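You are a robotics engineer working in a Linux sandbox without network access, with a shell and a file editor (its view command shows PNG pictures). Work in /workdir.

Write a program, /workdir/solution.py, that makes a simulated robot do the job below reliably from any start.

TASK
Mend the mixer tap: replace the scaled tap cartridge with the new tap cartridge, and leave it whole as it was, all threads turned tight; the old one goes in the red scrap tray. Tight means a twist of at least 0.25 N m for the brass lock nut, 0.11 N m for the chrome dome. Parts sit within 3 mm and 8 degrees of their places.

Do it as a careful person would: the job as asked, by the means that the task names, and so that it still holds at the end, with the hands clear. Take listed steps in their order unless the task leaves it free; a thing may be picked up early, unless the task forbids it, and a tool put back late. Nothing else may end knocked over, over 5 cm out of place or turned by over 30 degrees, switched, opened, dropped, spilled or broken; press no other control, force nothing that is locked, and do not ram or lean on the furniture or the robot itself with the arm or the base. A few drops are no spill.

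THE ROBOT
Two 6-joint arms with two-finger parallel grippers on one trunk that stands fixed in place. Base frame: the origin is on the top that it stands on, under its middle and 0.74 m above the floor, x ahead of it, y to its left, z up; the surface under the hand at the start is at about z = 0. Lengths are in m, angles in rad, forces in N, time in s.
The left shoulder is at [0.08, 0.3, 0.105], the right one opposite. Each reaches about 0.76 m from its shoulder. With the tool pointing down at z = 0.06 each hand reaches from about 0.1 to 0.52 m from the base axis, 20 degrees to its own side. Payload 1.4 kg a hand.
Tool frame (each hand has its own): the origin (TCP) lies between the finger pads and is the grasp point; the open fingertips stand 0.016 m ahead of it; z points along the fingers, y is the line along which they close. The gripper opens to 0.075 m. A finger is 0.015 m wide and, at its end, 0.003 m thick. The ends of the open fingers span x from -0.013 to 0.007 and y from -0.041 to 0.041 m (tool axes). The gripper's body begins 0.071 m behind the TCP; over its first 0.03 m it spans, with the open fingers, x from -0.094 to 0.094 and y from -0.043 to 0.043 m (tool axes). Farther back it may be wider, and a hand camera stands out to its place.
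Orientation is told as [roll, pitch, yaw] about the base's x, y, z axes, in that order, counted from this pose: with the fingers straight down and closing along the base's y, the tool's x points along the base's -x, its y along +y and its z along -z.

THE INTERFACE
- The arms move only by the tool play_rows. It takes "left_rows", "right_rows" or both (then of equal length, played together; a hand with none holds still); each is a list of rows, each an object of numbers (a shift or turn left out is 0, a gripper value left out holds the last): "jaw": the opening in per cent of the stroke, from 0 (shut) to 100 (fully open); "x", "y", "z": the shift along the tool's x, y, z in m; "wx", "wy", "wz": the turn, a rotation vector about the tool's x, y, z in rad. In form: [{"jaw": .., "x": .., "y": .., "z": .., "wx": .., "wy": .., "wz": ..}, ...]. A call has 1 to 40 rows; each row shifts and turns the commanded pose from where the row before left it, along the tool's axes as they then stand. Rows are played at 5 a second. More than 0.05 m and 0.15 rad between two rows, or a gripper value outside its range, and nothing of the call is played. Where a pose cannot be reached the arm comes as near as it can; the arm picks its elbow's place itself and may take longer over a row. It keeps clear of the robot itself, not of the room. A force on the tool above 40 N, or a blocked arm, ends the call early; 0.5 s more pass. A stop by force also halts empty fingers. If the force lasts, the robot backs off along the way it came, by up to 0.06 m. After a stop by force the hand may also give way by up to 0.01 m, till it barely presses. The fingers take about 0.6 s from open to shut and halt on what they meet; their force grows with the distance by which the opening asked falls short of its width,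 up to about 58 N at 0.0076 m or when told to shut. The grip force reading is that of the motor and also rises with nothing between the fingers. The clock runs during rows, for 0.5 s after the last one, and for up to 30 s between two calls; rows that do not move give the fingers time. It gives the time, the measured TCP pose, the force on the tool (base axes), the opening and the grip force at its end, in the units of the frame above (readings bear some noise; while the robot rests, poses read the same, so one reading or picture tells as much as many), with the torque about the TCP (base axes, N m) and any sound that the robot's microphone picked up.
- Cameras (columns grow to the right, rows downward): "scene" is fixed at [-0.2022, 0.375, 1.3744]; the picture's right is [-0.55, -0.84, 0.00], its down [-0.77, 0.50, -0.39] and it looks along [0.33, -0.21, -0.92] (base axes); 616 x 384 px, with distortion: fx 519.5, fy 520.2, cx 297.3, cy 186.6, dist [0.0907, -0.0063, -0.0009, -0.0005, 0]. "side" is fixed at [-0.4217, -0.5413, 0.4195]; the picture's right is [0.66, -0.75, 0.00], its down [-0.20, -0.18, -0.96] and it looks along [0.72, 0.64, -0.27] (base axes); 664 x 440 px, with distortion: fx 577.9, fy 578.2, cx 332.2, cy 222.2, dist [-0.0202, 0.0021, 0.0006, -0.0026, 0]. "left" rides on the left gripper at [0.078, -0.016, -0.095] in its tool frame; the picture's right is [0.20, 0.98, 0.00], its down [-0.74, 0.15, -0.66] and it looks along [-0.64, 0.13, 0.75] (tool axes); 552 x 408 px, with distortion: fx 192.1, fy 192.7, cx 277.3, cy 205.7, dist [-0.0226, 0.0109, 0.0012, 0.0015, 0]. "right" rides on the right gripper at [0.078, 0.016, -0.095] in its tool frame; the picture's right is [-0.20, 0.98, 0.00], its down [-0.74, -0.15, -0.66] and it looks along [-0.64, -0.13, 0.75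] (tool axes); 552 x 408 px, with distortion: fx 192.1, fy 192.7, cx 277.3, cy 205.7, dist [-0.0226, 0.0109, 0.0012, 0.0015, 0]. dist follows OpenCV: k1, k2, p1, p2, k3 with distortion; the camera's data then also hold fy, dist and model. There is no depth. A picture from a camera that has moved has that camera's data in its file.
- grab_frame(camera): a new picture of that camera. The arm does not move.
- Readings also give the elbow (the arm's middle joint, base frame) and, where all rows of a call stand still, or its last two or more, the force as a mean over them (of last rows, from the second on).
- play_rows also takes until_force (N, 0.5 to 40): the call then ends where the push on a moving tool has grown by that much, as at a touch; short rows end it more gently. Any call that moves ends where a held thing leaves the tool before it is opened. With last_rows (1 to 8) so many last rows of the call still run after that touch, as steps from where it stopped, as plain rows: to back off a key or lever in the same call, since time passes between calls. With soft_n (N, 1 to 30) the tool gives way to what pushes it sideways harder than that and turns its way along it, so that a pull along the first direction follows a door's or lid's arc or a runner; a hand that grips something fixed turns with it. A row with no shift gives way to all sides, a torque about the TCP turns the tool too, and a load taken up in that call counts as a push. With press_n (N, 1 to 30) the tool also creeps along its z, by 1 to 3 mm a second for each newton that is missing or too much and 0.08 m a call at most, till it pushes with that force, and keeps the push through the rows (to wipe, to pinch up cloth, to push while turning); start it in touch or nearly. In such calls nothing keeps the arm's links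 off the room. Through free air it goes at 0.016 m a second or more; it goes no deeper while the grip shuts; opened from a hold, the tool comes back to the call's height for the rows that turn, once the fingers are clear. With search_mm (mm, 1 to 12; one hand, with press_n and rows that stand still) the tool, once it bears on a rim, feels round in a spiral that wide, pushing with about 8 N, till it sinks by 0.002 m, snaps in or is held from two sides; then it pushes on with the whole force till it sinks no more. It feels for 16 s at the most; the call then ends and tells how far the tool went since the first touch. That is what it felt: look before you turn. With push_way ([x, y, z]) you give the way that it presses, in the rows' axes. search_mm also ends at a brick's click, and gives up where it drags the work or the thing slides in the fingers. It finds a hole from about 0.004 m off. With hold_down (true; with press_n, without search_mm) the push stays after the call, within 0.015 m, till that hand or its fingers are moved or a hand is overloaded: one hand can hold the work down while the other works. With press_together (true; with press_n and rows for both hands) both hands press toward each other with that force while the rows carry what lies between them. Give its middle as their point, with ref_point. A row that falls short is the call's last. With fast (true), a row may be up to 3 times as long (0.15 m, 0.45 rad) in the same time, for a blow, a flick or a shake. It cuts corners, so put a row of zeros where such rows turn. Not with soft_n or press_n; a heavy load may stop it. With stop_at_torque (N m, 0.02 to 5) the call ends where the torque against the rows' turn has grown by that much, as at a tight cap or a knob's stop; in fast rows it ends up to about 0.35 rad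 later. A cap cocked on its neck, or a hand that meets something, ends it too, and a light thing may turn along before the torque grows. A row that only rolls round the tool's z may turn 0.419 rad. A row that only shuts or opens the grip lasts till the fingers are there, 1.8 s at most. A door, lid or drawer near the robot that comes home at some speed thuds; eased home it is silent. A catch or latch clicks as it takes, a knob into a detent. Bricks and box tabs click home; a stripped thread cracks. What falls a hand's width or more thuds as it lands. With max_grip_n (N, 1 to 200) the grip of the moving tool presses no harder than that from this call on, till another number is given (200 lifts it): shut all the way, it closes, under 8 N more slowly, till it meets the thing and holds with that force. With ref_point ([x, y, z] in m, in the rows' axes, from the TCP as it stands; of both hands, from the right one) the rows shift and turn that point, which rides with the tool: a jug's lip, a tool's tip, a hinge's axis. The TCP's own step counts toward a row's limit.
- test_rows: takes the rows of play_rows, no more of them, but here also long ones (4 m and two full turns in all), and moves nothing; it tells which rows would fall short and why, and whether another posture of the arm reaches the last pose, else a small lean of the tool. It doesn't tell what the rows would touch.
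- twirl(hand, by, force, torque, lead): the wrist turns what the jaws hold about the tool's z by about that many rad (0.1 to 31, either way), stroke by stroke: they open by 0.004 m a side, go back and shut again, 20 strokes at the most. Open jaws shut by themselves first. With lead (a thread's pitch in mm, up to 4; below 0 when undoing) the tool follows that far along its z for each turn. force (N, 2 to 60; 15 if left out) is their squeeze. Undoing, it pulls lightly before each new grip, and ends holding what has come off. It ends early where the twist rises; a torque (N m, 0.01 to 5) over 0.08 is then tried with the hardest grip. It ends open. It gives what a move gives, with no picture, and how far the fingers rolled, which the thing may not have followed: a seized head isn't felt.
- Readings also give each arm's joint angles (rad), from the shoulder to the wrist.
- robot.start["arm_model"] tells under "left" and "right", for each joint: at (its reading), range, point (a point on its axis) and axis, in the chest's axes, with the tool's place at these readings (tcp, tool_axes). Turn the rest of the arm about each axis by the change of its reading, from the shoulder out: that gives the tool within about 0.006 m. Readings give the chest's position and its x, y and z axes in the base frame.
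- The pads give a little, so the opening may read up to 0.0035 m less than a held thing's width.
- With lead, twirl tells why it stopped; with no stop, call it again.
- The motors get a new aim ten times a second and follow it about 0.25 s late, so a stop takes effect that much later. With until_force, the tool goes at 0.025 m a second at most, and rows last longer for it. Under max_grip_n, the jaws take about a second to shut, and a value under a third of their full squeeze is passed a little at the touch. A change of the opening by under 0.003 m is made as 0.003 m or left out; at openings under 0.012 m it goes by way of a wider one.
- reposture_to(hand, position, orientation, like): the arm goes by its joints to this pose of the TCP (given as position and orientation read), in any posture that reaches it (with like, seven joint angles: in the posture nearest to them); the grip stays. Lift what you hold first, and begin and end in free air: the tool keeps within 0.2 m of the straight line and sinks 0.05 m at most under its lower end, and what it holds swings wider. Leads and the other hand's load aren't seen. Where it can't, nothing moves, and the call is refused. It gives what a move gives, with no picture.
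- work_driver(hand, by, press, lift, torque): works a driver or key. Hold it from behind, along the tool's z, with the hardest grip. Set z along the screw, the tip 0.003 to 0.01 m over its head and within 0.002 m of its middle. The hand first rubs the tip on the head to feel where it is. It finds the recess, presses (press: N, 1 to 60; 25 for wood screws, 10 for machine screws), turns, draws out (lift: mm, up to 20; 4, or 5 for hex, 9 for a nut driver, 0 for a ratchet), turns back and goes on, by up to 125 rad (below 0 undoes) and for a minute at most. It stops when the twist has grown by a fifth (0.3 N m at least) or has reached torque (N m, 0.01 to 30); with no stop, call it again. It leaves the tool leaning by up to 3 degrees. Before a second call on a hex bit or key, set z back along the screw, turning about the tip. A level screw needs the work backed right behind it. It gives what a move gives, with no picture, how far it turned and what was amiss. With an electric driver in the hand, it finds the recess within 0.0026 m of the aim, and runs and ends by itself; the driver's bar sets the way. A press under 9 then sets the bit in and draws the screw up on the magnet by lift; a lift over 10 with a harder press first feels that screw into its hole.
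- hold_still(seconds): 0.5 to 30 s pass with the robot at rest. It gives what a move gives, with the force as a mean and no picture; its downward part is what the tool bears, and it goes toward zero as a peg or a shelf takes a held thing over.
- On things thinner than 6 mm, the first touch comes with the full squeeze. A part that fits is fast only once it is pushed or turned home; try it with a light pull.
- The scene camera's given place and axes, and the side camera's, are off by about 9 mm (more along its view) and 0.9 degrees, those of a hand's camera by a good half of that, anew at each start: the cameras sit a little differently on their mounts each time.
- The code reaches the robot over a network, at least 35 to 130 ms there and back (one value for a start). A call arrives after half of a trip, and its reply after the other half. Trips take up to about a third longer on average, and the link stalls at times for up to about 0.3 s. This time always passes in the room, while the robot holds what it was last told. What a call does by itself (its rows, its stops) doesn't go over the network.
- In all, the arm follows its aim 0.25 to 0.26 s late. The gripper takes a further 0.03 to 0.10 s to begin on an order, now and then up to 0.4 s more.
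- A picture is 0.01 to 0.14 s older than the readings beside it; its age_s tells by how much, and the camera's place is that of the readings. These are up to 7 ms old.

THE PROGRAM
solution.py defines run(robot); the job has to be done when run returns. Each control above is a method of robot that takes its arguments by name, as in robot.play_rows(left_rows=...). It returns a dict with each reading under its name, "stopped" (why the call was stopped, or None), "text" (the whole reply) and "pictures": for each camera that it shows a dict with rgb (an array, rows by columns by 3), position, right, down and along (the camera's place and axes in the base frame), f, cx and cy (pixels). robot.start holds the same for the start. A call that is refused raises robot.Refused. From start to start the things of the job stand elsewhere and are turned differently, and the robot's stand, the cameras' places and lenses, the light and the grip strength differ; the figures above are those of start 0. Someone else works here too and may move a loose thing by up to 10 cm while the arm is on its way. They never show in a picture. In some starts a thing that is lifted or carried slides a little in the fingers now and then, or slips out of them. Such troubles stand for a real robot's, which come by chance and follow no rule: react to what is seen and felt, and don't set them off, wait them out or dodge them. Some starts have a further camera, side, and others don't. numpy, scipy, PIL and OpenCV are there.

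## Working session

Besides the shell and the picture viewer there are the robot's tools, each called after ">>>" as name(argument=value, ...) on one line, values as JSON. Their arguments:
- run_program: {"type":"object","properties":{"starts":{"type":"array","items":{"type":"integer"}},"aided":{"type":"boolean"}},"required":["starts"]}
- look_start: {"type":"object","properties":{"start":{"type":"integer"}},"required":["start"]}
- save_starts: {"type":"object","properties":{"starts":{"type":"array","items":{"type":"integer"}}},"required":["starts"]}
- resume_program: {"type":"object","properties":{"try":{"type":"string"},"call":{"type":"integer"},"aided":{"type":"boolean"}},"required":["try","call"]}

Start 0 reads:
clock: 0.0
left_position: [0.3041, 0.2959, 0.1277]
left_orientation: [-0.005, 0.007, 0.0]
left_force: [0.9, -0.9, 0.4]
left_moment: [0.0, 0.01, 0.02]
left_grip_width: 0.0751
left_grasp_force: 0.0
left_joint angles: [0.01, 0.066, 0.0, 1.749, 1.333, 1.566, 0.01]
left_elbow: [0.0969, 0.2998, 0.3681]
right_position: [0.3961, -0.2954, 0.1237]
right_orientation: [0.01, 0.02, 0.016]
right_force: [-0.3, -1.0, 1.1]
right_moment: [0.04, 0.0, -0.01]
right_grip_width: 0.0751
right_grasp_force: 0.1
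right_joint angles: [0.009, 0.443, 0.0, 1.288, 1.429, 1.56, -0.005]
right_elbow: [0.1929, -0.2991, 0.3432]
chest position: [0.0002, 0.0001, 0.1051]
chest axes: [[1.0, 0.0, 0.0], [0.0, 1.0, 0.0], [0.0, 0.0, 1.0]]
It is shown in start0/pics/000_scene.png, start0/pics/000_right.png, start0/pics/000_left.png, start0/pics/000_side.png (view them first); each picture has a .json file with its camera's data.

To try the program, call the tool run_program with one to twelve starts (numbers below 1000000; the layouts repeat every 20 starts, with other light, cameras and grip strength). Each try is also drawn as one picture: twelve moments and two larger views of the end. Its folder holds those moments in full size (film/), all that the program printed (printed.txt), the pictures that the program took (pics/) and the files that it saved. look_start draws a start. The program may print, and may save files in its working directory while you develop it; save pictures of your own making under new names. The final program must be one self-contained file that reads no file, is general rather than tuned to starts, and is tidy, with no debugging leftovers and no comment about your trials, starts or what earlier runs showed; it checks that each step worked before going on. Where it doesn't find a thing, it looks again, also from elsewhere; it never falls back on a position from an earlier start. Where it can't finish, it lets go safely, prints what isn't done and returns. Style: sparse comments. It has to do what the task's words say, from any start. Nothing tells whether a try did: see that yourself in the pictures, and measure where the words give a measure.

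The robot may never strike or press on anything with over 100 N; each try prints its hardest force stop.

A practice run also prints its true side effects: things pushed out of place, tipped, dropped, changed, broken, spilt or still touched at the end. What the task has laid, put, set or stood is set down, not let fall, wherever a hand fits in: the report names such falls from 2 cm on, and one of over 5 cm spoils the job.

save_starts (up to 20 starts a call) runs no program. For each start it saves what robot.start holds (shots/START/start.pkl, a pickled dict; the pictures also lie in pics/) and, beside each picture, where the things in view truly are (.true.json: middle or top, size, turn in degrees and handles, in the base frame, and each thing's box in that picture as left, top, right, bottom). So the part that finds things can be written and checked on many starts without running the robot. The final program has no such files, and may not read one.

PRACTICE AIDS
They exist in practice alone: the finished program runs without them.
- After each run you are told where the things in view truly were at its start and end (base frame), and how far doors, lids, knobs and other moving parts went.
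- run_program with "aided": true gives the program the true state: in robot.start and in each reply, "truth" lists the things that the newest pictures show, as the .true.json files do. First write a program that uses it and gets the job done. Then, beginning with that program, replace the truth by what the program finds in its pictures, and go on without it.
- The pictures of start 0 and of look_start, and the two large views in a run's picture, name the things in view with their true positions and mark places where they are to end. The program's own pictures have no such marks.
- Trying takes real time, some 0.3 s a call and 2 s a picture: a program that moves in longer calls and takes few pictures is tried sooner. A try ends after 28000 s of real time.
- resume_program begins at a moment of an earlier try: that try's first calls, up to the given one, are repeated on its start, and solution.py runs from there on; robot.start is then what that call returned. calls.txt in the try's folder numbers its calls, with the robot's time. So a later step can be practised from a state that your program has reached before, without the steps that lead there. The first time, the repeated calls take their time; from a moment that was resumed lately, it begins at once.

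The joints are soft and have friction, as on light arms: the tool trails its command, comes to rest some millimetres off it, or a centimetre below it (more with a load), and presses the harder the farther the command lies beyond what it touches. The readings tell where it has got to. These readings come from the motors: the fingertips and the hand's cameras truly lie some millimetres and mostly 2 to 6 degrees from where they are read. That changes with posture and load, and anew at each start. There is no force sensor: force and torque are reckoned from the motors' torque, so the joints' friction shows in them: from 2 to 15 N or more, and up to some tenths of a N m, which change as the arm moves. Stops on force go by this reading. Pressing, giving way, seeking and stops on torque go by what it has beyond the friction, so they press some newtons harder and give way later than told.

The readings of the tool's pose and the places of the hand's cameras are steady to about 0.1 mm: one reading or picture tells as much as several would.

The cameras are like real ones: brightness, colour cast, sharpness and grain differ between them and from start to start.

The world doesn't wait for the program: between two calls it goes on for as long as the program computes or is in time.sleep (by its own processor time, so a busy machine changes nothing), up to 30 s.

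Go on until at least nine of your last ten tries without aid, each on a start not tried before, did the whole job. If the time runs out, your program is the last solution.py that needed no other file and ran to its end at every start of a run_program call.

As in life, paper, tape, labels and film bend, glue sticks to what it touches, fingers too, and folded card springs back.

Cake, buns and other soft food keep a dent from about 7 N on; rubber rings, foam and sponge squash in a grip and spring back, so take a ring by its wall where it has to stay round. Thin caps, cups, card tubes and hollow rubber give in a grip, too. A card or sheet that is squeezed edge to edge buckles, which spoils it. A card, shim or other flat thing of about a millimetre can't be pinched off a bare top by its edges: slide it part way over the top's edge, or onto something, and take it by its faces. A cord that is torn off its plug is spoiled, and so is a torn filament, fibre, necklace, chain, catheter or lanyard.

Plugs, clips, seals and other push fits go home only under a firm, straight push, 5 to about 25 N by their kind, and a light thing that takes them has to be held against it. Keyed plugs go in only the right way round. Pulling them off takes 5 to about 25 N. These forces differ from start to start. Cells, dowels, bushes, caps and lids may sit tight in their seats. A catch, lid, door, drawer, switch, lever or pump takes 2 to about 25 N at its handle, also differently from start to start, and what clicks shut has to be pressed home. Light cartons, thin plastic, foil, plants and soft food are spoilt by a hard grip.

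```bash
cd /workdir; ls -laR . | head -50; cat start0/pics/*.json; nproc; free -g; python3 -V; pip list 2>/dev/null
```

```text
.:
total 16
drwxr-xr-x  4 agent agent 4096 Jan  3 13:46 .
drwxr-xr-x 22 root  root  4096 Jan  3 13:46 ..
drwxr-xr-x  2 agent agent 4096 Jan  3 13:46 pics
drwxr-xr-x  3 agent agent 4096 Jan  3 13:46 start0

./pics:
total 8
drwxr-xr-x 2 agent agent 4096 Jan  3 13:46 .
drwxr-xr-x 4 agent agent 4096 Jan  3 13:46 ..

./start0:
total 12
drwxr-xr-x 3 agent agent 4096 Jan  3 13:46 .
drwxr-xr-x 4 agent agent 4096 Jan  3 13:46 ..
drwxr-xr-x 2 agent agent 4096 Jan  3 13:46 pics

./start0/pics:
total 1296
drwxr-xr-x 2 agent agent   4096 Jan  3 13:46 .
drwxr-xr-x 3 agent agent   4096 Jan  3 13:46 ..
-rw-r--r-- 1 agent agent    275 Jan  1  1970 000_left.json
-rw-r--r-- 1 agent agent 336825 Jan  1  1970 000_left.png
-rw-r--r-- 1 agent agent    277 Jan  1  1970 000_right.json
-rw-r--r-- 1 agent agent 218355 Jan  1  1970 000_right.png
-rw-r--r-- 1 agent agent    278 Jan  1  1970 000_scene.json
-rw-r--r-- 1 agent agent 321304 Jan  1  1970 000_scene.png
-rw-r--r-- 1 agent agent    277 Jan  1  1970 000_side.json
-rw-r--r-- 1 agent agent 417125 Jan  1  1970 000_side.png
{"position": [0.2254, 0.2818, 0.2237], "right": [-0.2028, 0.9792, -0.0034], "down": [0.743, 0.1562, 0.6509], "along": [0.6379, 0.1295, -0.7591], "f": 192.1, "cx": 277.3, "cy": 205.7, "fy": 192.7, "dist": [-0.0226, 0.0109, 0.0012, 0.0015, 0], "model": "radial", "age_s": 0.05}{"position": [0.3194, -0.2824, 0.221], "right": [0.1886, 0.9821, 0.0067], "down": [0.7537, -0.1492, 0.6401], "along": [0.6296, -0.1156, -0.7684], "f": 192.1, "cx": 277.3, "cy": 205.7, "fy": 192.7, "dist": [-0.0226, 0.0109, 0.0012, 0.0015, 0], "model": "radial", "age_s": 0.042}{"position": [-0.2022, 0.375, 1.3744], "right": [-0.5475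, -0.8368, 0.0], "down": [-0.7711, 0.5046, -0.3884], "along": [0.325, -0.2127, -0.9215], "f": 519.5, "cx": 297.3, "cy": 186.6, "fy": 520.2, "dist": [0.0907, -0.0063, -0.0009, -0.0005, 0], "model": "radial", "age_s": 0.113}{"position": [-0.4217, -0.5413, 0.4195], "right": [0.664, -0.7477, 0.0], "down": [-0.2032, -0.1805, -0.9623], "along": [0.7195, 0.639, -0.2718], "f": 577.9, "cx": 332.2, "cy": 222.2, "fy": 578.2, "dist": [-0.0202, 0.0021, 0.0006, -0.0026, 0], "model": "radial", "age_s": 0.081}2
               total        used        free      shared  buff/cache   available
Mem:               3           0           3           0           0           3
Swap:              0           0           0
Python 3.13.15
```

View /workdir/start0/pics/000_scene.png

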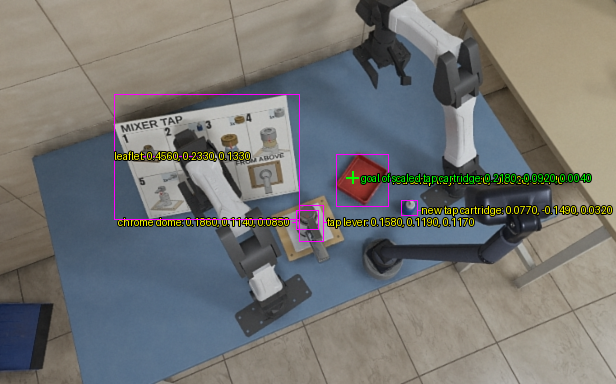

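View /workdir/start0/pics/000_right.png

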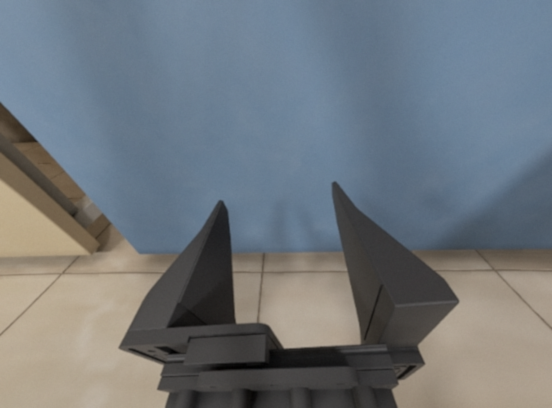

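View /workdir/start0/pics/000_left.png

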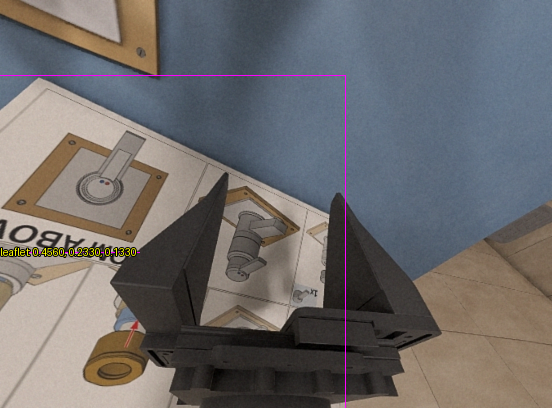

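View /workdir/start0/pics/000_side.png

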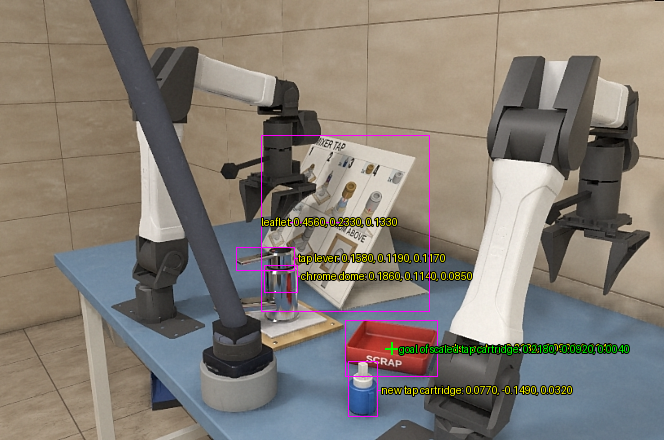

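>>> save_starts(starts=[0,1,2,3,4,5,6,7,8,9,10,11,12,13,14,15,16,17,18,19])

```text
shots/0: start.pkl, pics/000_scene.true.json, pics/000_right.true.json, pics/000_left.true.json, pics/000_side.true.json
shots/1: start.pkl, pics/000_scene.true.json, pics/000_right.true.json, pics/000_left.true.json, pics/000_side.true.json
shots/2: start.pkl, pics/000_scene.true.json, pics/000_right.true.json, pics/000_left.true.json, pics/000_side.true.json
shots/3: start.pkl, pics/000_scene.true.json, pics/000_right.true.json, pics/000_left.true.json, pics/000_side.true.json
shots/4: start.pkl, pics/000_scene.true.json, pics/000_right.true.json, pics/000_left.true.json, pics/000_side.true.json
shots/5: start.pkl, pics/000_scene.true.json, pics/000_right.true.json, pics/000_left.true.json, pics/000_side.true.json
shots/6: start.pkl, pics/000_scene.true.json, pics/000_right.true.json, pics/000_left.true.json, pics/000_side.true.json
shots/7: start.pkl, pics/000_scene.true.json, pics/000_right.true.json, pics/000_left.true.json, pics/000_side.true.json
shots/8: start.pkl, pics/000_scene.true.json, pics/000_right.true.json, pics/000_left.true.json, pics/000_side.true.json
shots/9: start.pkl, pics/000_scene.true.json, pics/000_right.true.json, pics/000_left.true.json, pics/000_side.true.json
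shots/10: start.pkl, pics/000_scene.true.json, pics/000_right.true.json, pics/000_left.true.json, pics/000_side.true.json
shots/11: start.pkl, pics/000_scene.true.json, pics/000_right.true.json, pics/000_left.true.json, pics/000_side.true.json
shots/12: start.pkl, pics/000_scene.true.json, pics/000_right.true.json, pics/000_left.true.json, pics/000_side.true.json
shots/13: start.pkl, pics/000_scene.true.json, pics/000_right.true.json, pics/000_left.true.json, pics/000_side.true.json
shots/14: start.pkl, pics/000_scene.true.json, pics/000_right.true.json, pics/000_left.true.json, pics/000_side.true.json
shots/15: start.pkl, pics/000_scene.true.json, pics/000_right.true.json, pics/000_left.true.json, pics/000_side.true.json
shots/16: start.pkl, pics/000_scene.true.json, pics/000_right.true.json, pics/000_left.true.json, pics/000_side.true.json
shots/17: start.pkl, pics/000_scene.true.json, pics/000_right.true.json, pics/000_left.true.json, pics/000_side.true.json
shots/18: start.pkl, pics/000_scene.true.json, pics/000_right.true.json, pics/000_left.true.json, pics/000_side.true.json
shots/19: start.pkl, pics/000_scene.true.json, pics/000_right.true.json, pics/000_left.true.json, pics/000_side.true.json
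```

>>> look_start(start=1)

```text
clock: 0.0
left_position: [0.3964, 0.2955, 0.1206]
left_orientation: [-0.007, 0.007, 0.002]
left_force: [-0.6, 0.5, -0.3]
left_moment: [0.01, 0.01, 0.02]
left_grip_width: 0.0749
left_grasp_force: 0.0
left_joint angles: [0.009, 0.431, 0.0, 1.316, 1.4, 1.564, 0.01]
left_elbow: [0.1909, 0.2991, 0.3448]
right_position: [0.3978, -0.2953, 0.1237]
right_orientation: [0.009, 0.014, 0.0]
right_force: [-0.3, 0.5, 0.1]
right_moment: [0.02, 0.02, 0.0]
right_grip_width: 0.0749
right_grasp_force: 0.0
right_joint angles: [0.009, 0.445, 0.0, 1.286, 1.424, 1.562, 0.009]
right_elbow: [0.194, -0.2991, 0.343]
chest position: [-0.0001, -0.0, 0.1051]
chest axes: [[1.0, 0.0, 0.0], [0.0, 1.0, 0.0], [0.0, 0.0, 1.0]]
pictures: runs/002_start1/pics/000_scene.png, runs/002_start1/pics/000_right.png, runs/002_start1/pics/000_left.png, runs/002_start1/pics/000_side.png
```

```bash
cd /workdir; cat shots/0/pics/000_scene.true.json; echo; cat shots/0/pics/000_side.true.json; echo; ls shots/*/pics | head -30; python3 -c "
import pickle
s=pickle.load(open('shots/0/start.pkl','rb'))
for k,v in s.items():
    if k!='pictures': print(k,':',v)
for k,v in s['pictures'].items(): print(k,{a:(b if a!='rgb' else b.shape) for a,b in v.items()})
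"; python3 -c "
import cv2,scipy,numpy,PIL;print(cv2.__version__,scipy.__version__,numpy.__version__,PIL.__version__)"; python3 -c "import matplotlib"; python3 -c "import torch"; python3 -c "import sklearn"; which gcc g++ cc
```

```text
{"time_s": 0.0, "things": [{"name": "new tap cartridge", "centre": [0.077, -0.149, 0.032], "size": [0.035, 0.038, 0.064], "yaw": -18.0, "tilt": 0, "foot_top_z": [0.0, 0.064], "box": [401, 200, 417, 215]}, {"name": "chrome dome", "centre": [0.186, 0.114, 0.085], "size": [0.054, 0.054, 0.034], "yaw": -101.0, "tilt": 0, "foot_top_z": [0.068, 0.102], "box": [296, 210, 318, 229]}, {"name": "tap lever", "centre": [0.158, 0.119, 0.117], "size": [0.042, 0.099, 0.027], "yaw": -101.0, "tilt": 0, "foot_top_z": [0.103, 0.13], "box": [299, 205, 323, 241]}, {"name": "red scrap tray", "top": [0.218, -0.092, 0.004], "size": [0.108, 0.088], "yaw": 112.0}, {"name": "leaflet", "centre": [0.456, 0.233, 0.133], "size": [0.42, 0.193, 0.265], "yaw": -112.0, "tilt": 0, "foot_top_z": [0.0, 0.265], "box": [114, 94, 299, 219]}, {"name": "red scrap tray", "centre": [0.218, -0.092, 0.014], "size": [0.12, 0.1, 0.028], "yaw": -68.0, "tilt": 0, "foot_top_z": [0.0, 0.028], "box": [336, 154, 388, 206]}]}
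{"time_s": 0.0, "things": [{"name": "new tap cartridge", "centre": [0.077, -0.149, 0.032], "size": [0.035, 0.038, 0.064], "yaw": -18.0, "tilt": 0, "foot_top_z": [0.0, 0.064], "box": [348, 361, 377, 416]}, {"name": "chrome dome", "centre": [0.186, 0.114, 0.085], "size": [0.054, 0.054, 0.034], "yaw": -101.0, "tilt": 0, "foot_top_z": [0.068, 0.102], "box": [264, 265, 297, 292]}, {"name": "tap lever", "centre": [0.158, 0.119, 0.117], "size": [0.042, 0.099, 0.027], "yaw": -101.0, "tilt": 0, "foot_top_z": [0.103, 0.13], "box": [236, 247, 294, 270]}, {"name": "red scrap tray", "top": [0.218, -0.092, 0.004], "size": [0.108, 0.088], "yaw": 112.0}, {"name": "leaflet", "centre": [0.456, 0.233, 0.133], "size": [0.42, 0.193, 0.265], "yaw": -112.0, "tilt": 0, "foot_top_z": [0.0, 0.265], "box": [261, 135, 429, 311]}, {"name": "red scrap tray", "centre": [0.218, -0.092, 0.014], "size": [0.12, 0.1, 0.028], "yaw": -68.0, "tilt": 0, "foot_top_z": [0.0, 0.028], "box": [345, 320, 437, 376]}]}
shots/0/pics:
000_left.json
000_left.png
000_left.true.json
000_right.json
000_right.png
000_right.true.json
000_scene.json
000_scene.png
000_scene.true.json
000_side.json
000_side.png
000_side.true.json

shots/1/pics:
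000_left.json
000_left.png
000_left.true.json
000_right.json
000_right.png
000_right.true.json
000_scene.json
000_scene.png
000_scene.true.json
000_side.json
000_side.png
000_side.true.json

shots/10/pics:
000_left.json
stopped : None
text : clock: 0.0
left_position: [0.3041, 0.2959, 0.1277]
left_orientation: [-0.005, 0.007, 0.0]
left_force: [0.9, -0.9, 0.4]
left_moment: [0.0, 0.01, 0.02]
left_grip_width: 0.0751
left_grasp_force: 0.0
left_joint angles: [0.01, 0.066, 0.0, 1.749, 1.333, 1.566, 0.01]
left_elbow: [0.0969, 0.2998, 0.3681]
right_position: [0.3961, -0.2954, 0.1237]
right_orientation: [0.01, 0.02, 0.016]
right_force: [-0.3, -1.0, 1.1]
right_moment: [0.04, 0.0, -0.01]
right_grip_width: 0.0751
right_grasp_force: 0.1
right_joint angles: [0.009, 0.443, 0.0, 1.288, 1.429, 1.56, -0.005]
right_elbow: [0.1929, -0.2991, 0.3432]
chest position: [0.0002, 0.0001, 0.1051]
chest axes: [[1.0, 0.0, 0.0], [0.0, 1.0, 0.0], [0.0, 0.0, 1.0]]
clock : 0.0
left_position : [0.3041, 0.2959, 0.1277]
left_orientation : [-0.005, 0.007, 0.0]
left_force : [0.9, -0.9, 0.4]
left_moment : [0.0, 0.01, 0.02]
left_grip_width : 0.0751
left_grasp_force : 0.0
left_joint angles : [0.01, 0.066, 0.0, 1.749, 1.333, 1.566, 0.01]
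left_elbow : [0.0969, 0.2998, 0.3681]
right_position : [0.3961, -0.2954, 0.1237]
right_orientation : [0.01, 0.02, 0.016]
right_force : [-0.3, -1.0, 1.1]
right_moment : [0.04, 0.0, -0.01]
right_grip_width : 0.0751
right_grasp_force : 0.1
right_joint angles : [0.009, 0.443, 0.0, 1.288, 1.429, 1.56, -0.005]
right_elbow : [0.1929, -0.2991, 0.3432]
chest position : [0.0002, 0.0001, 0.1051]
chest axes : [[1.0, 0.0, 0.0], [0.0, 1.0, 0.0], [0.0, 0.0, 1.0]]
arm_model : {'left': {'at': [0.01117, 0.06562, 0.00017, 1.7483, 1.33378, 1.56504, 0.01134], 'range': [[-2.58309, 3.01942], [-1.53589, 2.05949], [0.0, 0.0], [0.03491, 3.05433], [-1.53589, 1.53589], [0.03491, 3.10669], [-2.05949, 2.05949]], 'point': [[0.06, 0.3, -0.0409], [0.08, 0.2998, 0.0], [0.08, 0.2998, 0.0], [0.0973, 0.2996, 0.2635], [0.3495, 0.2967, 0.2627], [0.3886, 0.2963, 0.1885], [0.3489, 0.2966, 0.1534]], 'axis': [[0.0, 0.0, -1.0], [0.0112, 0.9999, 0.0], [0.0, 0.0, 0.0], [0.0112, 0.9999, 0.0], [0.0112, 0.9999, 0.0], [0.9999, -0.0112, -0.0061], [0.0062, 0.0058, 1.0]], 'slides': [False, False, False, False, False, False, False], 'tcp': [0.3041, 0.2958, 0.0227], 'tool_axes': [[-1.0, -0.0001, 0.0062], [-0.0001, 1.0, -0.0058], [-0.0062, -0.0058, -1.0]]}, 'right': {'at': [0.0096, 0.44401, 0.0, 1.28858, 1.42873, 1.56067, -0.00541], 'range': [[-2.58309, 3.01942], [-1.53589, 2.05949], [0.0, 0.0], [0.03491, 3.05433], [-1.53589, 1.53589], [0.03491, 3.10669], [-2.05949, 2.05949]], 'point': [[0.06, -0.3, -0.0409], [0.08, -0.2998, 0.0], [0.08, -0.2998, 0.0], [0.1934, -0.2987, 0.2384], [0.4448, -0.2963, 0.2582], [0.4829, -0.296, 0.1834], [0.4427, -0.296, 0.1489]], 'axis': [[0.0, 0.0, 1.0], [-0.0095, 1.0, 0.0], [0.0, 0.0, 0.0], [-0.0095, 1.0, 0.0], [-0.0095, 1.0, 0.0], [-0.9998, -0.0095, 0.0196], [-0.0197, 0.0099, -0.9998]], 'slides':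 [False, False, False, False, False, False, False], 'tcp': [0.3961, -0.2954, 0.0188], 'tool_axes': [[-0.9997, -0.0149, 0.0196], [-0.0147, 0.9998, 0.0102], [-0.0197, 0.0099, -0.9998]]}}
scene {'position': array([-0.2022,  0.375 ,  1.3744]), 'right': array([-0.5475, -0.8368,  0.    ]), 'down': array([-0.7711,  0.5046, -0.3884]), 'along': array([ 0.325 , -0.2127, -0.9215]), 'f': 519.5, 'cx': 297.3, 'cy': 186.6, 'fy': 520.2, 'dist': array([ 0.0907, -0.0063, -0.0009, -0.0005,  0.    ]), 'model': 'radial', 'age_s': 0.113, 'rgb': (384, 616, 3)}
right {'position': array([ 0.3194, -0.2824,  0.221 ]), 'right': array([0.1886, 0.9821, 0.0067]), 'down': array([ 0.7537, -0.1492,  0.6401]), 'along': array([ 0.6296, -0.1156, -0.7684]), 'f': 192.1, 'cx': 277.3, 'cy': 205.7, 'fy': 192.7, 'dist': array([-0.0226,  0.0109,  0.0012,  0.0015,  0.    ]), 'model': 'radial', 'age_s': 0.042, 'rgb': (408, 552, 3)}
left {'position': array([0.2254, 0.2818, 0.2237]), 'right': array([-0.2028,  0.9792, -0.0034]), 'down': array([0.743 , 0.1562, 0.6509]), 'along': array([ 0.6379,  0.1295, -0.7591]), 'f': 192.1, 'cx': 277.3, 'cy': 205.7, 'fy': 192.7, 'dist': array([-0.0226,  0.0109,  0.0012,  0.0015,  0.    ]), 'model': 'radial', 'age_s': 0.05, 'rgb': (408, 552, 3)}
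side {'position': array([-0.4217, -0.5413,  0.4195]), 'right': array([ 0.664 , -0.7477,  0.    ]), 'down': array([-0.2032, -0.1805, -0.9623]), 'along': array([ 0.7195,  0.639 , -0.2718]), 'f': 577.9, 'cx': 332.2, 'cy': 222.2, 'fy': 578.2, 'dist': array([-0.0202,  0.0021,  0.0006, -0.0026,  0.    ]), 'model': 'radial', 'age_s': 0.081, 'rgb': (440, 664, 3)}
4.12.0 1.16.1 2.3.5 12.3.0Traceback (most recent call last):
  File "<string>", line 1, in <module>
    import matplotlib
ModuleNotFoundError: No module named 'matplotlib'
Traceback (most recent call last):
  File "<string>", line 1, in <module>
    import torch
ModuleNotFoundError: No module named 'torch'
Traceback (most recent call last):
  File "<string>", line 1, in <module>
    import sklearn
ModuleNotFoundError: No module named 'sklearn'
which: no gcc in (/usr/local/sbin:/usr/local/bin:/usr/sbin:/usr/bin:/sbin:/bin)
which: no g++ in (/usr/local/sbin:/usr/local/bin:/usr/sbin:/usr/bin:/sbin:/bin)
which: no cc in (/usr/local/sbin:/usr/local/bin:/usr/sbin:/usr/bin:/sbin:/bin)
```

View /workdir/runs/002_start1/pics/000_scene.png

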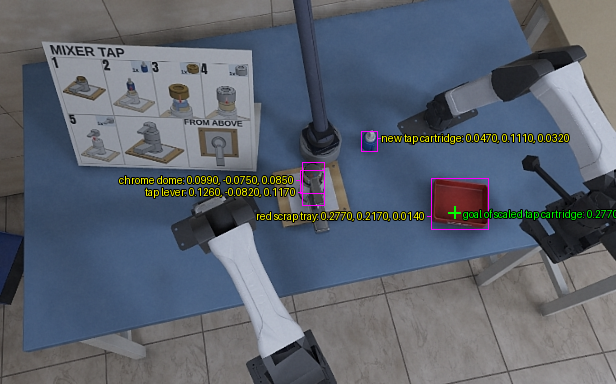

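View /workdir/runs/002_start1/pics/000_side.png

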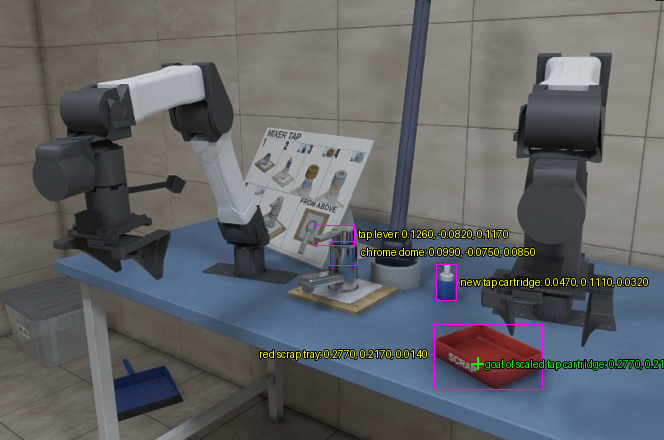

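```bash
cd /workdir; mkdir -p dev v; cat > dev/survey.py <<'E'
import pickle,json,glob,numpy as np,cv2
ims=[]
for i in range(20):
    s=pickle.load(open(f'shots/{i}/start.pkl','rb'))
    T={}
    for f in glob.glob(f'shots/{i}/pics/*.true.json'):
        for t in json.load(open(f))['things']:
            if 'centre' in t: T[t['name']]=t
    print(i,list(s['pictures']),'L',s['left_position'],'R',s['right_position'], 'scene',s['pictures']['scene']['position'],s['pictures']['scene']['f'],s['pictures']['scene']['rgb'].shape,s['pictures']['left']['f'],s['pictures']['left']['rgb'].shape)
    for k in sorted(T): print('    ',k,T[k]['centre'],T[k]['size'],T[k]['yaw'],T[k]['foot_top_z'])
    im=s['pictures']['scene']['rgb'][:,:,::-1].copy()
    im=cv2.resize(im,(616,384))
    cv2.putText(im,str(i),(5,25),0,0.9,(0,255,255),2)
    ims.append(im)
for k in range(0,20,6):
    g=ims[k:k+6]
    while len(g)<6: g.append(np.zeros_like(ims[0]))
    cv2.imwrite(f'v/scenes{k//6}.png',np.vstack([np.hstack(g[:3]),np.hstack(g[3:])]))
E
python3 dev/survey.py
```

```text
0 ['scene', 'right', 'left', 'side'] L [0.3041, 0.2959, 0.1277] R [0.3961, -0.2954, 0.1237] scene [-0.2022  0.375   1.3744] 519.5 (384, 616, 3) 192.1 (408, 552, 3)
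     chrome dome [0.186, 0.114, 0.085] [0.054, 0.054, 0.034] -101.0 [0.068, 0.102]
     leaflet [0.456, 0.233, 0.133] [0.42, 0.193, 0.265] -112.0 [0.0, 0.265]
     new tap cartridge [0.077, -0.149, 0.032] [0.035, 0.038, 0.064] -18.0 [0.0, 0.064]
     red scrap tray [0.218, -0.092, 0.014] [0.12, 0.1, 0.028] -68.0 [0.0, 0.028]
     tap lever [0.158, 0.119, 0.117] [0.042, 0.099, 0.027] -101.0 [0.103, 0.13]
1 ['scene', 'right', 'left', 'side'] L [0.3964, 0.2955, 0.1206] R [0.3978, -0.2953, 0.1237] scene [ 0.5036 -0.3051  1.1228] 519.5 (384, 616, 3) 192.1 (408, 552, 3)
     chrome dome [0.099, -0.075, 0.085] [0.054, 0.054, 0.034] 75.0 [0.068, 0.102]
     new tap cartridge [0.047, 0.111, 0.032] [0.035, 0.038, 0.064] 89.0 [0.0, 0.064]
     red scrap tray [0.277, 0.217, 0.014] [0.12, 0.1, 0.028] 56.0 [0.0, 0.028]
     tap lever [0.126, -0.082, 0.117] [0.042, 0.099, 0.027] 75.0 [0.103, 0.13]
2 ['scene', 'right', 'left', 'side'] L [0.3958, 0.295, 0.1207] R [0.3964, -0.2951, 0.1236] scene [0.2476 0.0114 1.1648] 326.0 (384, 616, 3) 192.1 (408, 552, 3)
     chrome dome [0.12, -0.147, 0.085] [0.054, 0.054, 0.034] 75.0 [0.068, 0.102]
     new tap cartridge [0.11, 0.105, 0.032] [0.035, 0.038, 0.064] 4.0 [0.0, 0.064]
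     red scrap tray [0.209, 0.061, 0.014] [0.12, 0.1, 0.028] 72.0 [0.0, 0.028]
     tap lever [0.147, -0.155, 0.117] [0.042, 0.099, 0.027] 75.0 [0.103, 0.13]
3 ['scene', 'right', 'left', 'side'] L [0.3978, 0.2952, 0.1158] R [0.3958, -0.295, 0.1237] scene [0.4922 0.154  1.0747] 405.1 (384, 616, 3) 192.1 (408, 552, 3)
     chrome dome [0.138, -0.005, 0.085] [0.054, 0.054, 0.034] 59.0 [0.068, 0.102]
     new tap cartridge [0.074, 0.13, 0.032] [0.035, 0.038, 0.064] 8.0 [0.0, 0.064]
     red scrap tray [0.287, 0.112, 0.014] [0.12, 0.1, 0.028] 45.0 [0.0, 0.028]
     tap lever [0.162, -0.02, 0.117] [0.042, 0.099, 0.027] 59.0 [0.103, 0.13]
4 ['scene', 'right', 'left', 'side'] L [0.397, 0.2945, 0.1217] R [0.3975, -0.2957, 0.1249] scene [ 0.5796 -0.4021  1.4407] 519.5 (384, 616, 3) 192.1 (408, 552, 3)
     chrome dome [0.228, -0.162, 0.085] [0.054, 0.054, 0.034] 91.0 [0.068, 0.102]
     new tap cartridge [0.193, 0.011, 0.032] [0.035, 0.038, 0.064] -155.0 [0.0, 0.064]
     red scrap tray [0.246, 0.133, 0.014] [0.12, 0.1, 0.028] 71.0 [0.0, 0.028]
     tap lever [0.256, -0.161, 0.117] [0.042, 0.099, 0.027] 91.0 [0.103, 0.13]
5 ['scene', 'right', 'left', 'side'] L [0.3979, 0.295, 0.1208] R [0.3972, -0.2954, 0.1236] scene [0.1722 0.0332 1.1496] 400.2 (384, 616, 3) 192.1 (408, 552, 3)
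     chrome dome [0.172, -0.195, 0.085] [0.054, 0.054, 0.034] 89.0 [0.068, 0.102]
     new tap cartridge [0.074, -0.058, 0.032] [0.035, 0.038, 0.064] 132.0 [0.0, 0.064]
     red scrap tray [0.212, 0.009, 0.014] [0.12, 0.1, 0.028] -67.0 [0.0, 0.028]
     tap lever [0.201, -0.196, 0.117] [0.042, 0.099, 0.027] 89.0 [0.103, 0.13]
6 ['scene', 'right', 'left', 'side'] L [0.3964, 0.2955, 0.1285] R [0.3968, -0.2951, 0.1252] scene [0.5639 0.0989 1.0758] 470.9 (384, 616, 3) 192.1 (408, 552, 3)
     chrome dome [0.159, -0.207, 0.085] [0.054, 0.054, 0.034] 85.0 [0.068, 0.102]
     new tap cartridge [0.153, -0.041, 0.032] [0.035, 0.038, 0.064] -4.0 [0.0, 0.064]
     red scrap tray [0.267, 0.009, 0.014] [0.12, 0.1, 0.028] 81.0 [0.0, 0.028]
     tap lever [0.187, -0.21, 0.117] [0.042, 0.099, 0.027] 85.0 [0.103, 0.13]
7 ['scene', 'right', 'left', 'side'] L [0.397, 0.2945, 0.1177] R [0.3986, -0.295, 0.1232] scene [ 0.613  -0.2216  1.4394] 519.5 (384, 616, 3) 192.1 (408, 552, 3)
     chrome dome [0.113, -0.061, 0.085] [0.054, 0.054, 0.034] 84.0 [0.068, 0.102]
     new tap cartridge [0.08, 0.147, 0.032] [0.035, 0.038, 0.064] -145.0 [0.0, 0.064]
     red scrap tray [0.192, 0.129, 0.014] [0.12, 0.1, 0.028] 61.0 [0.0, 0.028]
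     tap lever [0.142, -0.063, 0.117] [0.042, 0.099, 0.027] 84.0 [0.103, 0.13]
8 ['scene', 'right', 'left', 'side'] L [0.3973, 0.2948, 0.1142] R [0.3971, -0.295, 0.1245] scene [0.5193 0.0272 1.107 ] 486.4 (384, 616, 3) 192.1 (408, 552, 3)
     chrome dome [0.267, -0.173, 0.085] [0.054, 0.054, 0.034] 95.0 [0.068, 0.102]
     new tap cartridge [0.145, -0.155, 0.032] [0.035, 0.038, 0.064] 96.0 [0.0, 0.064]
     red scrap tray [0.152, 0.123, 0.014] [0.12, 0.1, 0.028] 63.0 [0.0, 0.028]
     tap lever [0.296, -0.171, 0.117] [0.042, 0.099, 0.027] 95.0 [0.103, 0.13]
9 ['scene', 'right', 'left', 'side'] L [0.3038, 0.2959, 0.1318] R [0.3947, -0.2949, 0.1287] scene [-0.1449  0.2864  1.0735] 519.5 (384, 616, 3) 192.1 (408, 552, 3)
     chrome dome [0.135, 0.114, 0.085] [0.054, 0.054, 0.034] -79.0 [0.068, 0.102]
     leaflet [0.401, 0.302, 0.133] [0.42, 0.193, 0.265] -93.0 [0.0, 0.265]
     new tap cartridge [0.148, -0.023, 0.032] [0.035, 0.038, 0.064] 97.0 [0.0, 0.064]
     red scrap tray [0.12, -0.137, 0.014] [0.12, 0.1, 0.028] -96.0 [0.0, 0.028]
     tap lever [0.107, 0.108, 0.117] [0.042, 0.099, 0.027] -79.0 [0.103, 0.13]
10 ['scene', 'right', 'left', 'side'] L [0.304, 0.2959, 0.1359] R [0.3964, -0.2948, 0.1268] scene [ 0.1147 -0.3495  1.367 ] 519.5 (384, 616, 3) 192.1 (408, 552, 3)
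     chrome dome [0.142, 0.106, 0.085] [0.054, 0.054, 0.034] -98.0 [0.068, 0.102]
     leaflet [0.395, 0.204, 0.133] [0.42, 0.193, 0.265] -90.0 [0.0, 0.265]
     new tap cartridge [0.174, -0.019, 0.032] [0.035, 0.038, 0.064] -60.0 [0.0, 0.064]
     red scrap tray [0.143, -0.149, 0.014] [0.12, 0.1, 0.028] 66.0 [0.0, 0.028]
     tap lever [0.114, 0.11, 0.117] [0.042, 0.099, 0.027] -98.0 [0.103, 0.13]
11 ['scene', 'right', 'left', 'side'] L [0.3971, 0.2946, 0.1123] R [0.3964, -0.2946, 0.1257] scene [0.3811 0.147  1.1197] 319.5 (384, 616, 3) 192.1 (408, 552, 3)
     chrome dome [0.187, -0.195, 0.085] [0.054, 0.054, 0.034] 91.0 [0.068, 0.102]
     new tap cartridge [0.084, -0.019, 0.032] [0.035, 0.038, 0.064] 75.0 [0.0, 0.064]
     red scrap tray [0.258, 0.0, 0.014] [0.12, 0.1, 0.028] 92.0 [0.0, 0.028]
     tap lever [0.215, -0.194, 0.117] [0.042, 0.099, 0.027] 91.0 [0.103, 0.13]
12 ['scene', 'right', 'left', 'side'] L [0.3961, 0.2948, 0.1256] R [0.3949, -0.295, 0.1284] scene [ 0.1155 -0.1205  1.1857] 385.0 (384, 616, 3) 192.1 (408, 552, 3)
     chrome dome [0.069, -0.108, 0.085] [0.054, 0.054, 0.034] 51.0 [0.068, 0.102]
     new tap cartridge [0.212, -0.051, 0.032] [0.035, 0.038, 0.064] -1.0 [0.0, 0.064]
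     red scrap tray [0.34, 0.107, 0.014] [0.12, 0.1, 0.028] 50.0 [0.0, 0.028]
     tap lever [0.091, -0.126, 0.117] [0.042, 0.099, 0.027] 51.0 [0.103, 0.13]
13 ['scene', 'right', 'left', 'side'] L [0.3976, 0.2944, 0.117] R [0.3957, -0.2948, 0.1238] scene [ 0.473  -0.0359  1.1132] 419.1 (384, 616, 3) 192.1 (408, 552, 3)
     chrome dome [0.139, -0.146, 0.085] [0.054, 0.054, 0.034] 93.0 [0.068, 0.102]
     new tap cartridge [0.244, -0.045, 0.032] [0.035, 0.038, 0.064] -125.0 [0.0, 0.064]
     red scrap tray [0.219, 0.137, 0.014] [0.12, 0.1, 0.028] 111.0 [0.0, 0.028]
     tap lever [0.168, -0.145, 0.117] [0.042, 0.099, 0.027] 93.0 [0.103, 0.13]
14 ['scene', 'right', 'left', 'side'] L [0.3986, 0.2952, 0.1306] R [0.3961, -0.2952, 0.1261] scene [ 0.3443 -0.2853  1.1171] 507.1 (384, 616, 3) 192.1 (408, 552, 3)
     chrome dome [0.127, -0.148, 0.085] [0.054, 0.054, 0.034] 94.0 [0.068, 0.102]
     new tap cartridge [0.023, -0.168, 0.032] [0.035, 0.038, 0.064] -54.0 [0.0, 0.064]
     red scrap tray [0.161, 0.089, 0.014] [0.12, 0.1, 0.028] 66.0 [0.0, 0.028]
     tap lever [0.156, -0.146, 0.117] [0.042, 0.099, 0.027] 94.0 [0.103, 0.13]
15 ['scene', 'right', 'left', 'side'] L [0.3957, 0.2954, 0.1214] R [0.3964, -0.295, 0.1242] scene [ 0.5089 -0.3094  1.1378] 519.5 (384, 616, 3) 192.1 (408, 552, 3)
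     chrome dome [0.233, -0.12, 0.085] [0.054, 0.054, 0.034] 83.0 [0.068, 0.102]
     new tap cartridge [0.354, 0.017, 0.032] [0.035, 0.038, 0.064] -137.0 [0.0, 0.064]
     red scrap tray [0.245, 0.196, 0.014] [0.12, 0.1, 0.028] 119.0 [0.0, 0.028]
     tap lever [0.261, -0.124, 0.117] [0.042, 0.099, 0.027] 83.0 [0.103, 0.13]
16 ['scene', 'right', 'left', 'side'] L [0.3959, 0.2954, 0.1213] R [0.3976, -0.2958, 0.1246] scene [ 0.3923 -0.146   1.183 ] 412.6 (384, 616, 3) 192.1 (408, 552, 3)
     chrome dome [0.033, -0.111, 0.085] [0.054, 0.054, 0.034] 59.0 [0.068, 0.102]
     new tap cartridge [0.074, 0.144, 0.032] [0.035, 0.038, 0.064] -130.0 [0.0, 0.064]
     red scrap tray [0.243, 0.03, 0.014] [0.12, 0.1, 0.028] 89.0 [0.0, 0.028]
     tap lever [0.058, -0.126, 0.117] [0.042, 0.099, 0.027] 59.0 [0.103, 0.13]
17 ['scene', 'right', 'left', 'side'] L [0.3045, 0.2958, 0.1223] R [0.3956, -0.2947, 0.1246] scene [-0.0843  0.0811  1.0311] 498.6 (384, 616, 3) 192.1 (408, 552, 3)
     chrome dome [0.142, 0.091, 0.085] [0.054, 0.054, 0.034] -91.0 [0.068, 0.102]
     leaflet [0.48, 0.177, 0.133] [0.42, 0.193, 0.265] -77.0 [0.0, 0.265]
     new tap cartridge [0.083, -0.049, 0.032] [0.035, 0.038, 0.064] 176.0 [0.0, 0.064]
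     red scrap tray [0.232, -0.16, 0.014] [0.12, 0.1, 0.028] -130.0 [0.0, 0.028]
     tap lever [0.114, 0.092, 0.117] [0.042, 0.099, 0.027] -91.0 [0.103, 0.13]
18 ['scene', 'right', 'left', 'side'] L [0.397, 0.2951, 0.125] R [0.3958, -0.2947, 0.1235] scene [0.1372 0.5412 1.3426] 519.5 (384, 616, 3) 192.1 (408, 552, 3)
     chrome dome [0.181, 0.104, 0.085] [0.054, 0.054, 0.034] -102.0 [0.068, 0.102]
     leaflet [0.48, 0.172, 0.133] [0.42, 0.193, 0.265] -111.0 [0.0, 0.265]
     new tap cartridge [0.128, -0.111, 0.032] [0.035, 0.038, 0.064] -107.0 [0.0, 0.064]
     red scrap tray [0.249, -0.192, 0.014] [0.12, 0.1, 0.028] -118.0 [0.0, 0.028]
     tap lever [0.153, 0.11, 0.117] [0.042, 0.099, 0.027] -102.0 [0.103, 0.13]
19 ['scene', 'right', 'left', 'side'] L [0.3983, 0.2951, 0.114] R [0.3958, -0.2953, 0.1244] scene [ 0.5686 -0.2417  1.1163] 509.3 (384, 616, 3) 192.1 (408, 552, 3)
     chrome dome [0.194, -0.196, 0.085] [0.054, 0.054, 0.034] 102.0 [0.068, 0.102]
     new tap cartridge [0.074, -0.065, 0.032] [0.035, 0.038, 0.064] 46.0 [0.0, 0.064]
     red scrap tray [0.21, 0.073, 0.014] [0.12, 0.1, 0.028] 10.0 [0.0, 0.028]
     tap lever [0.222, -0.19, 0.117] [0.042, 0.099, 0.027] 102.0 [0.103, 0.13]
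```

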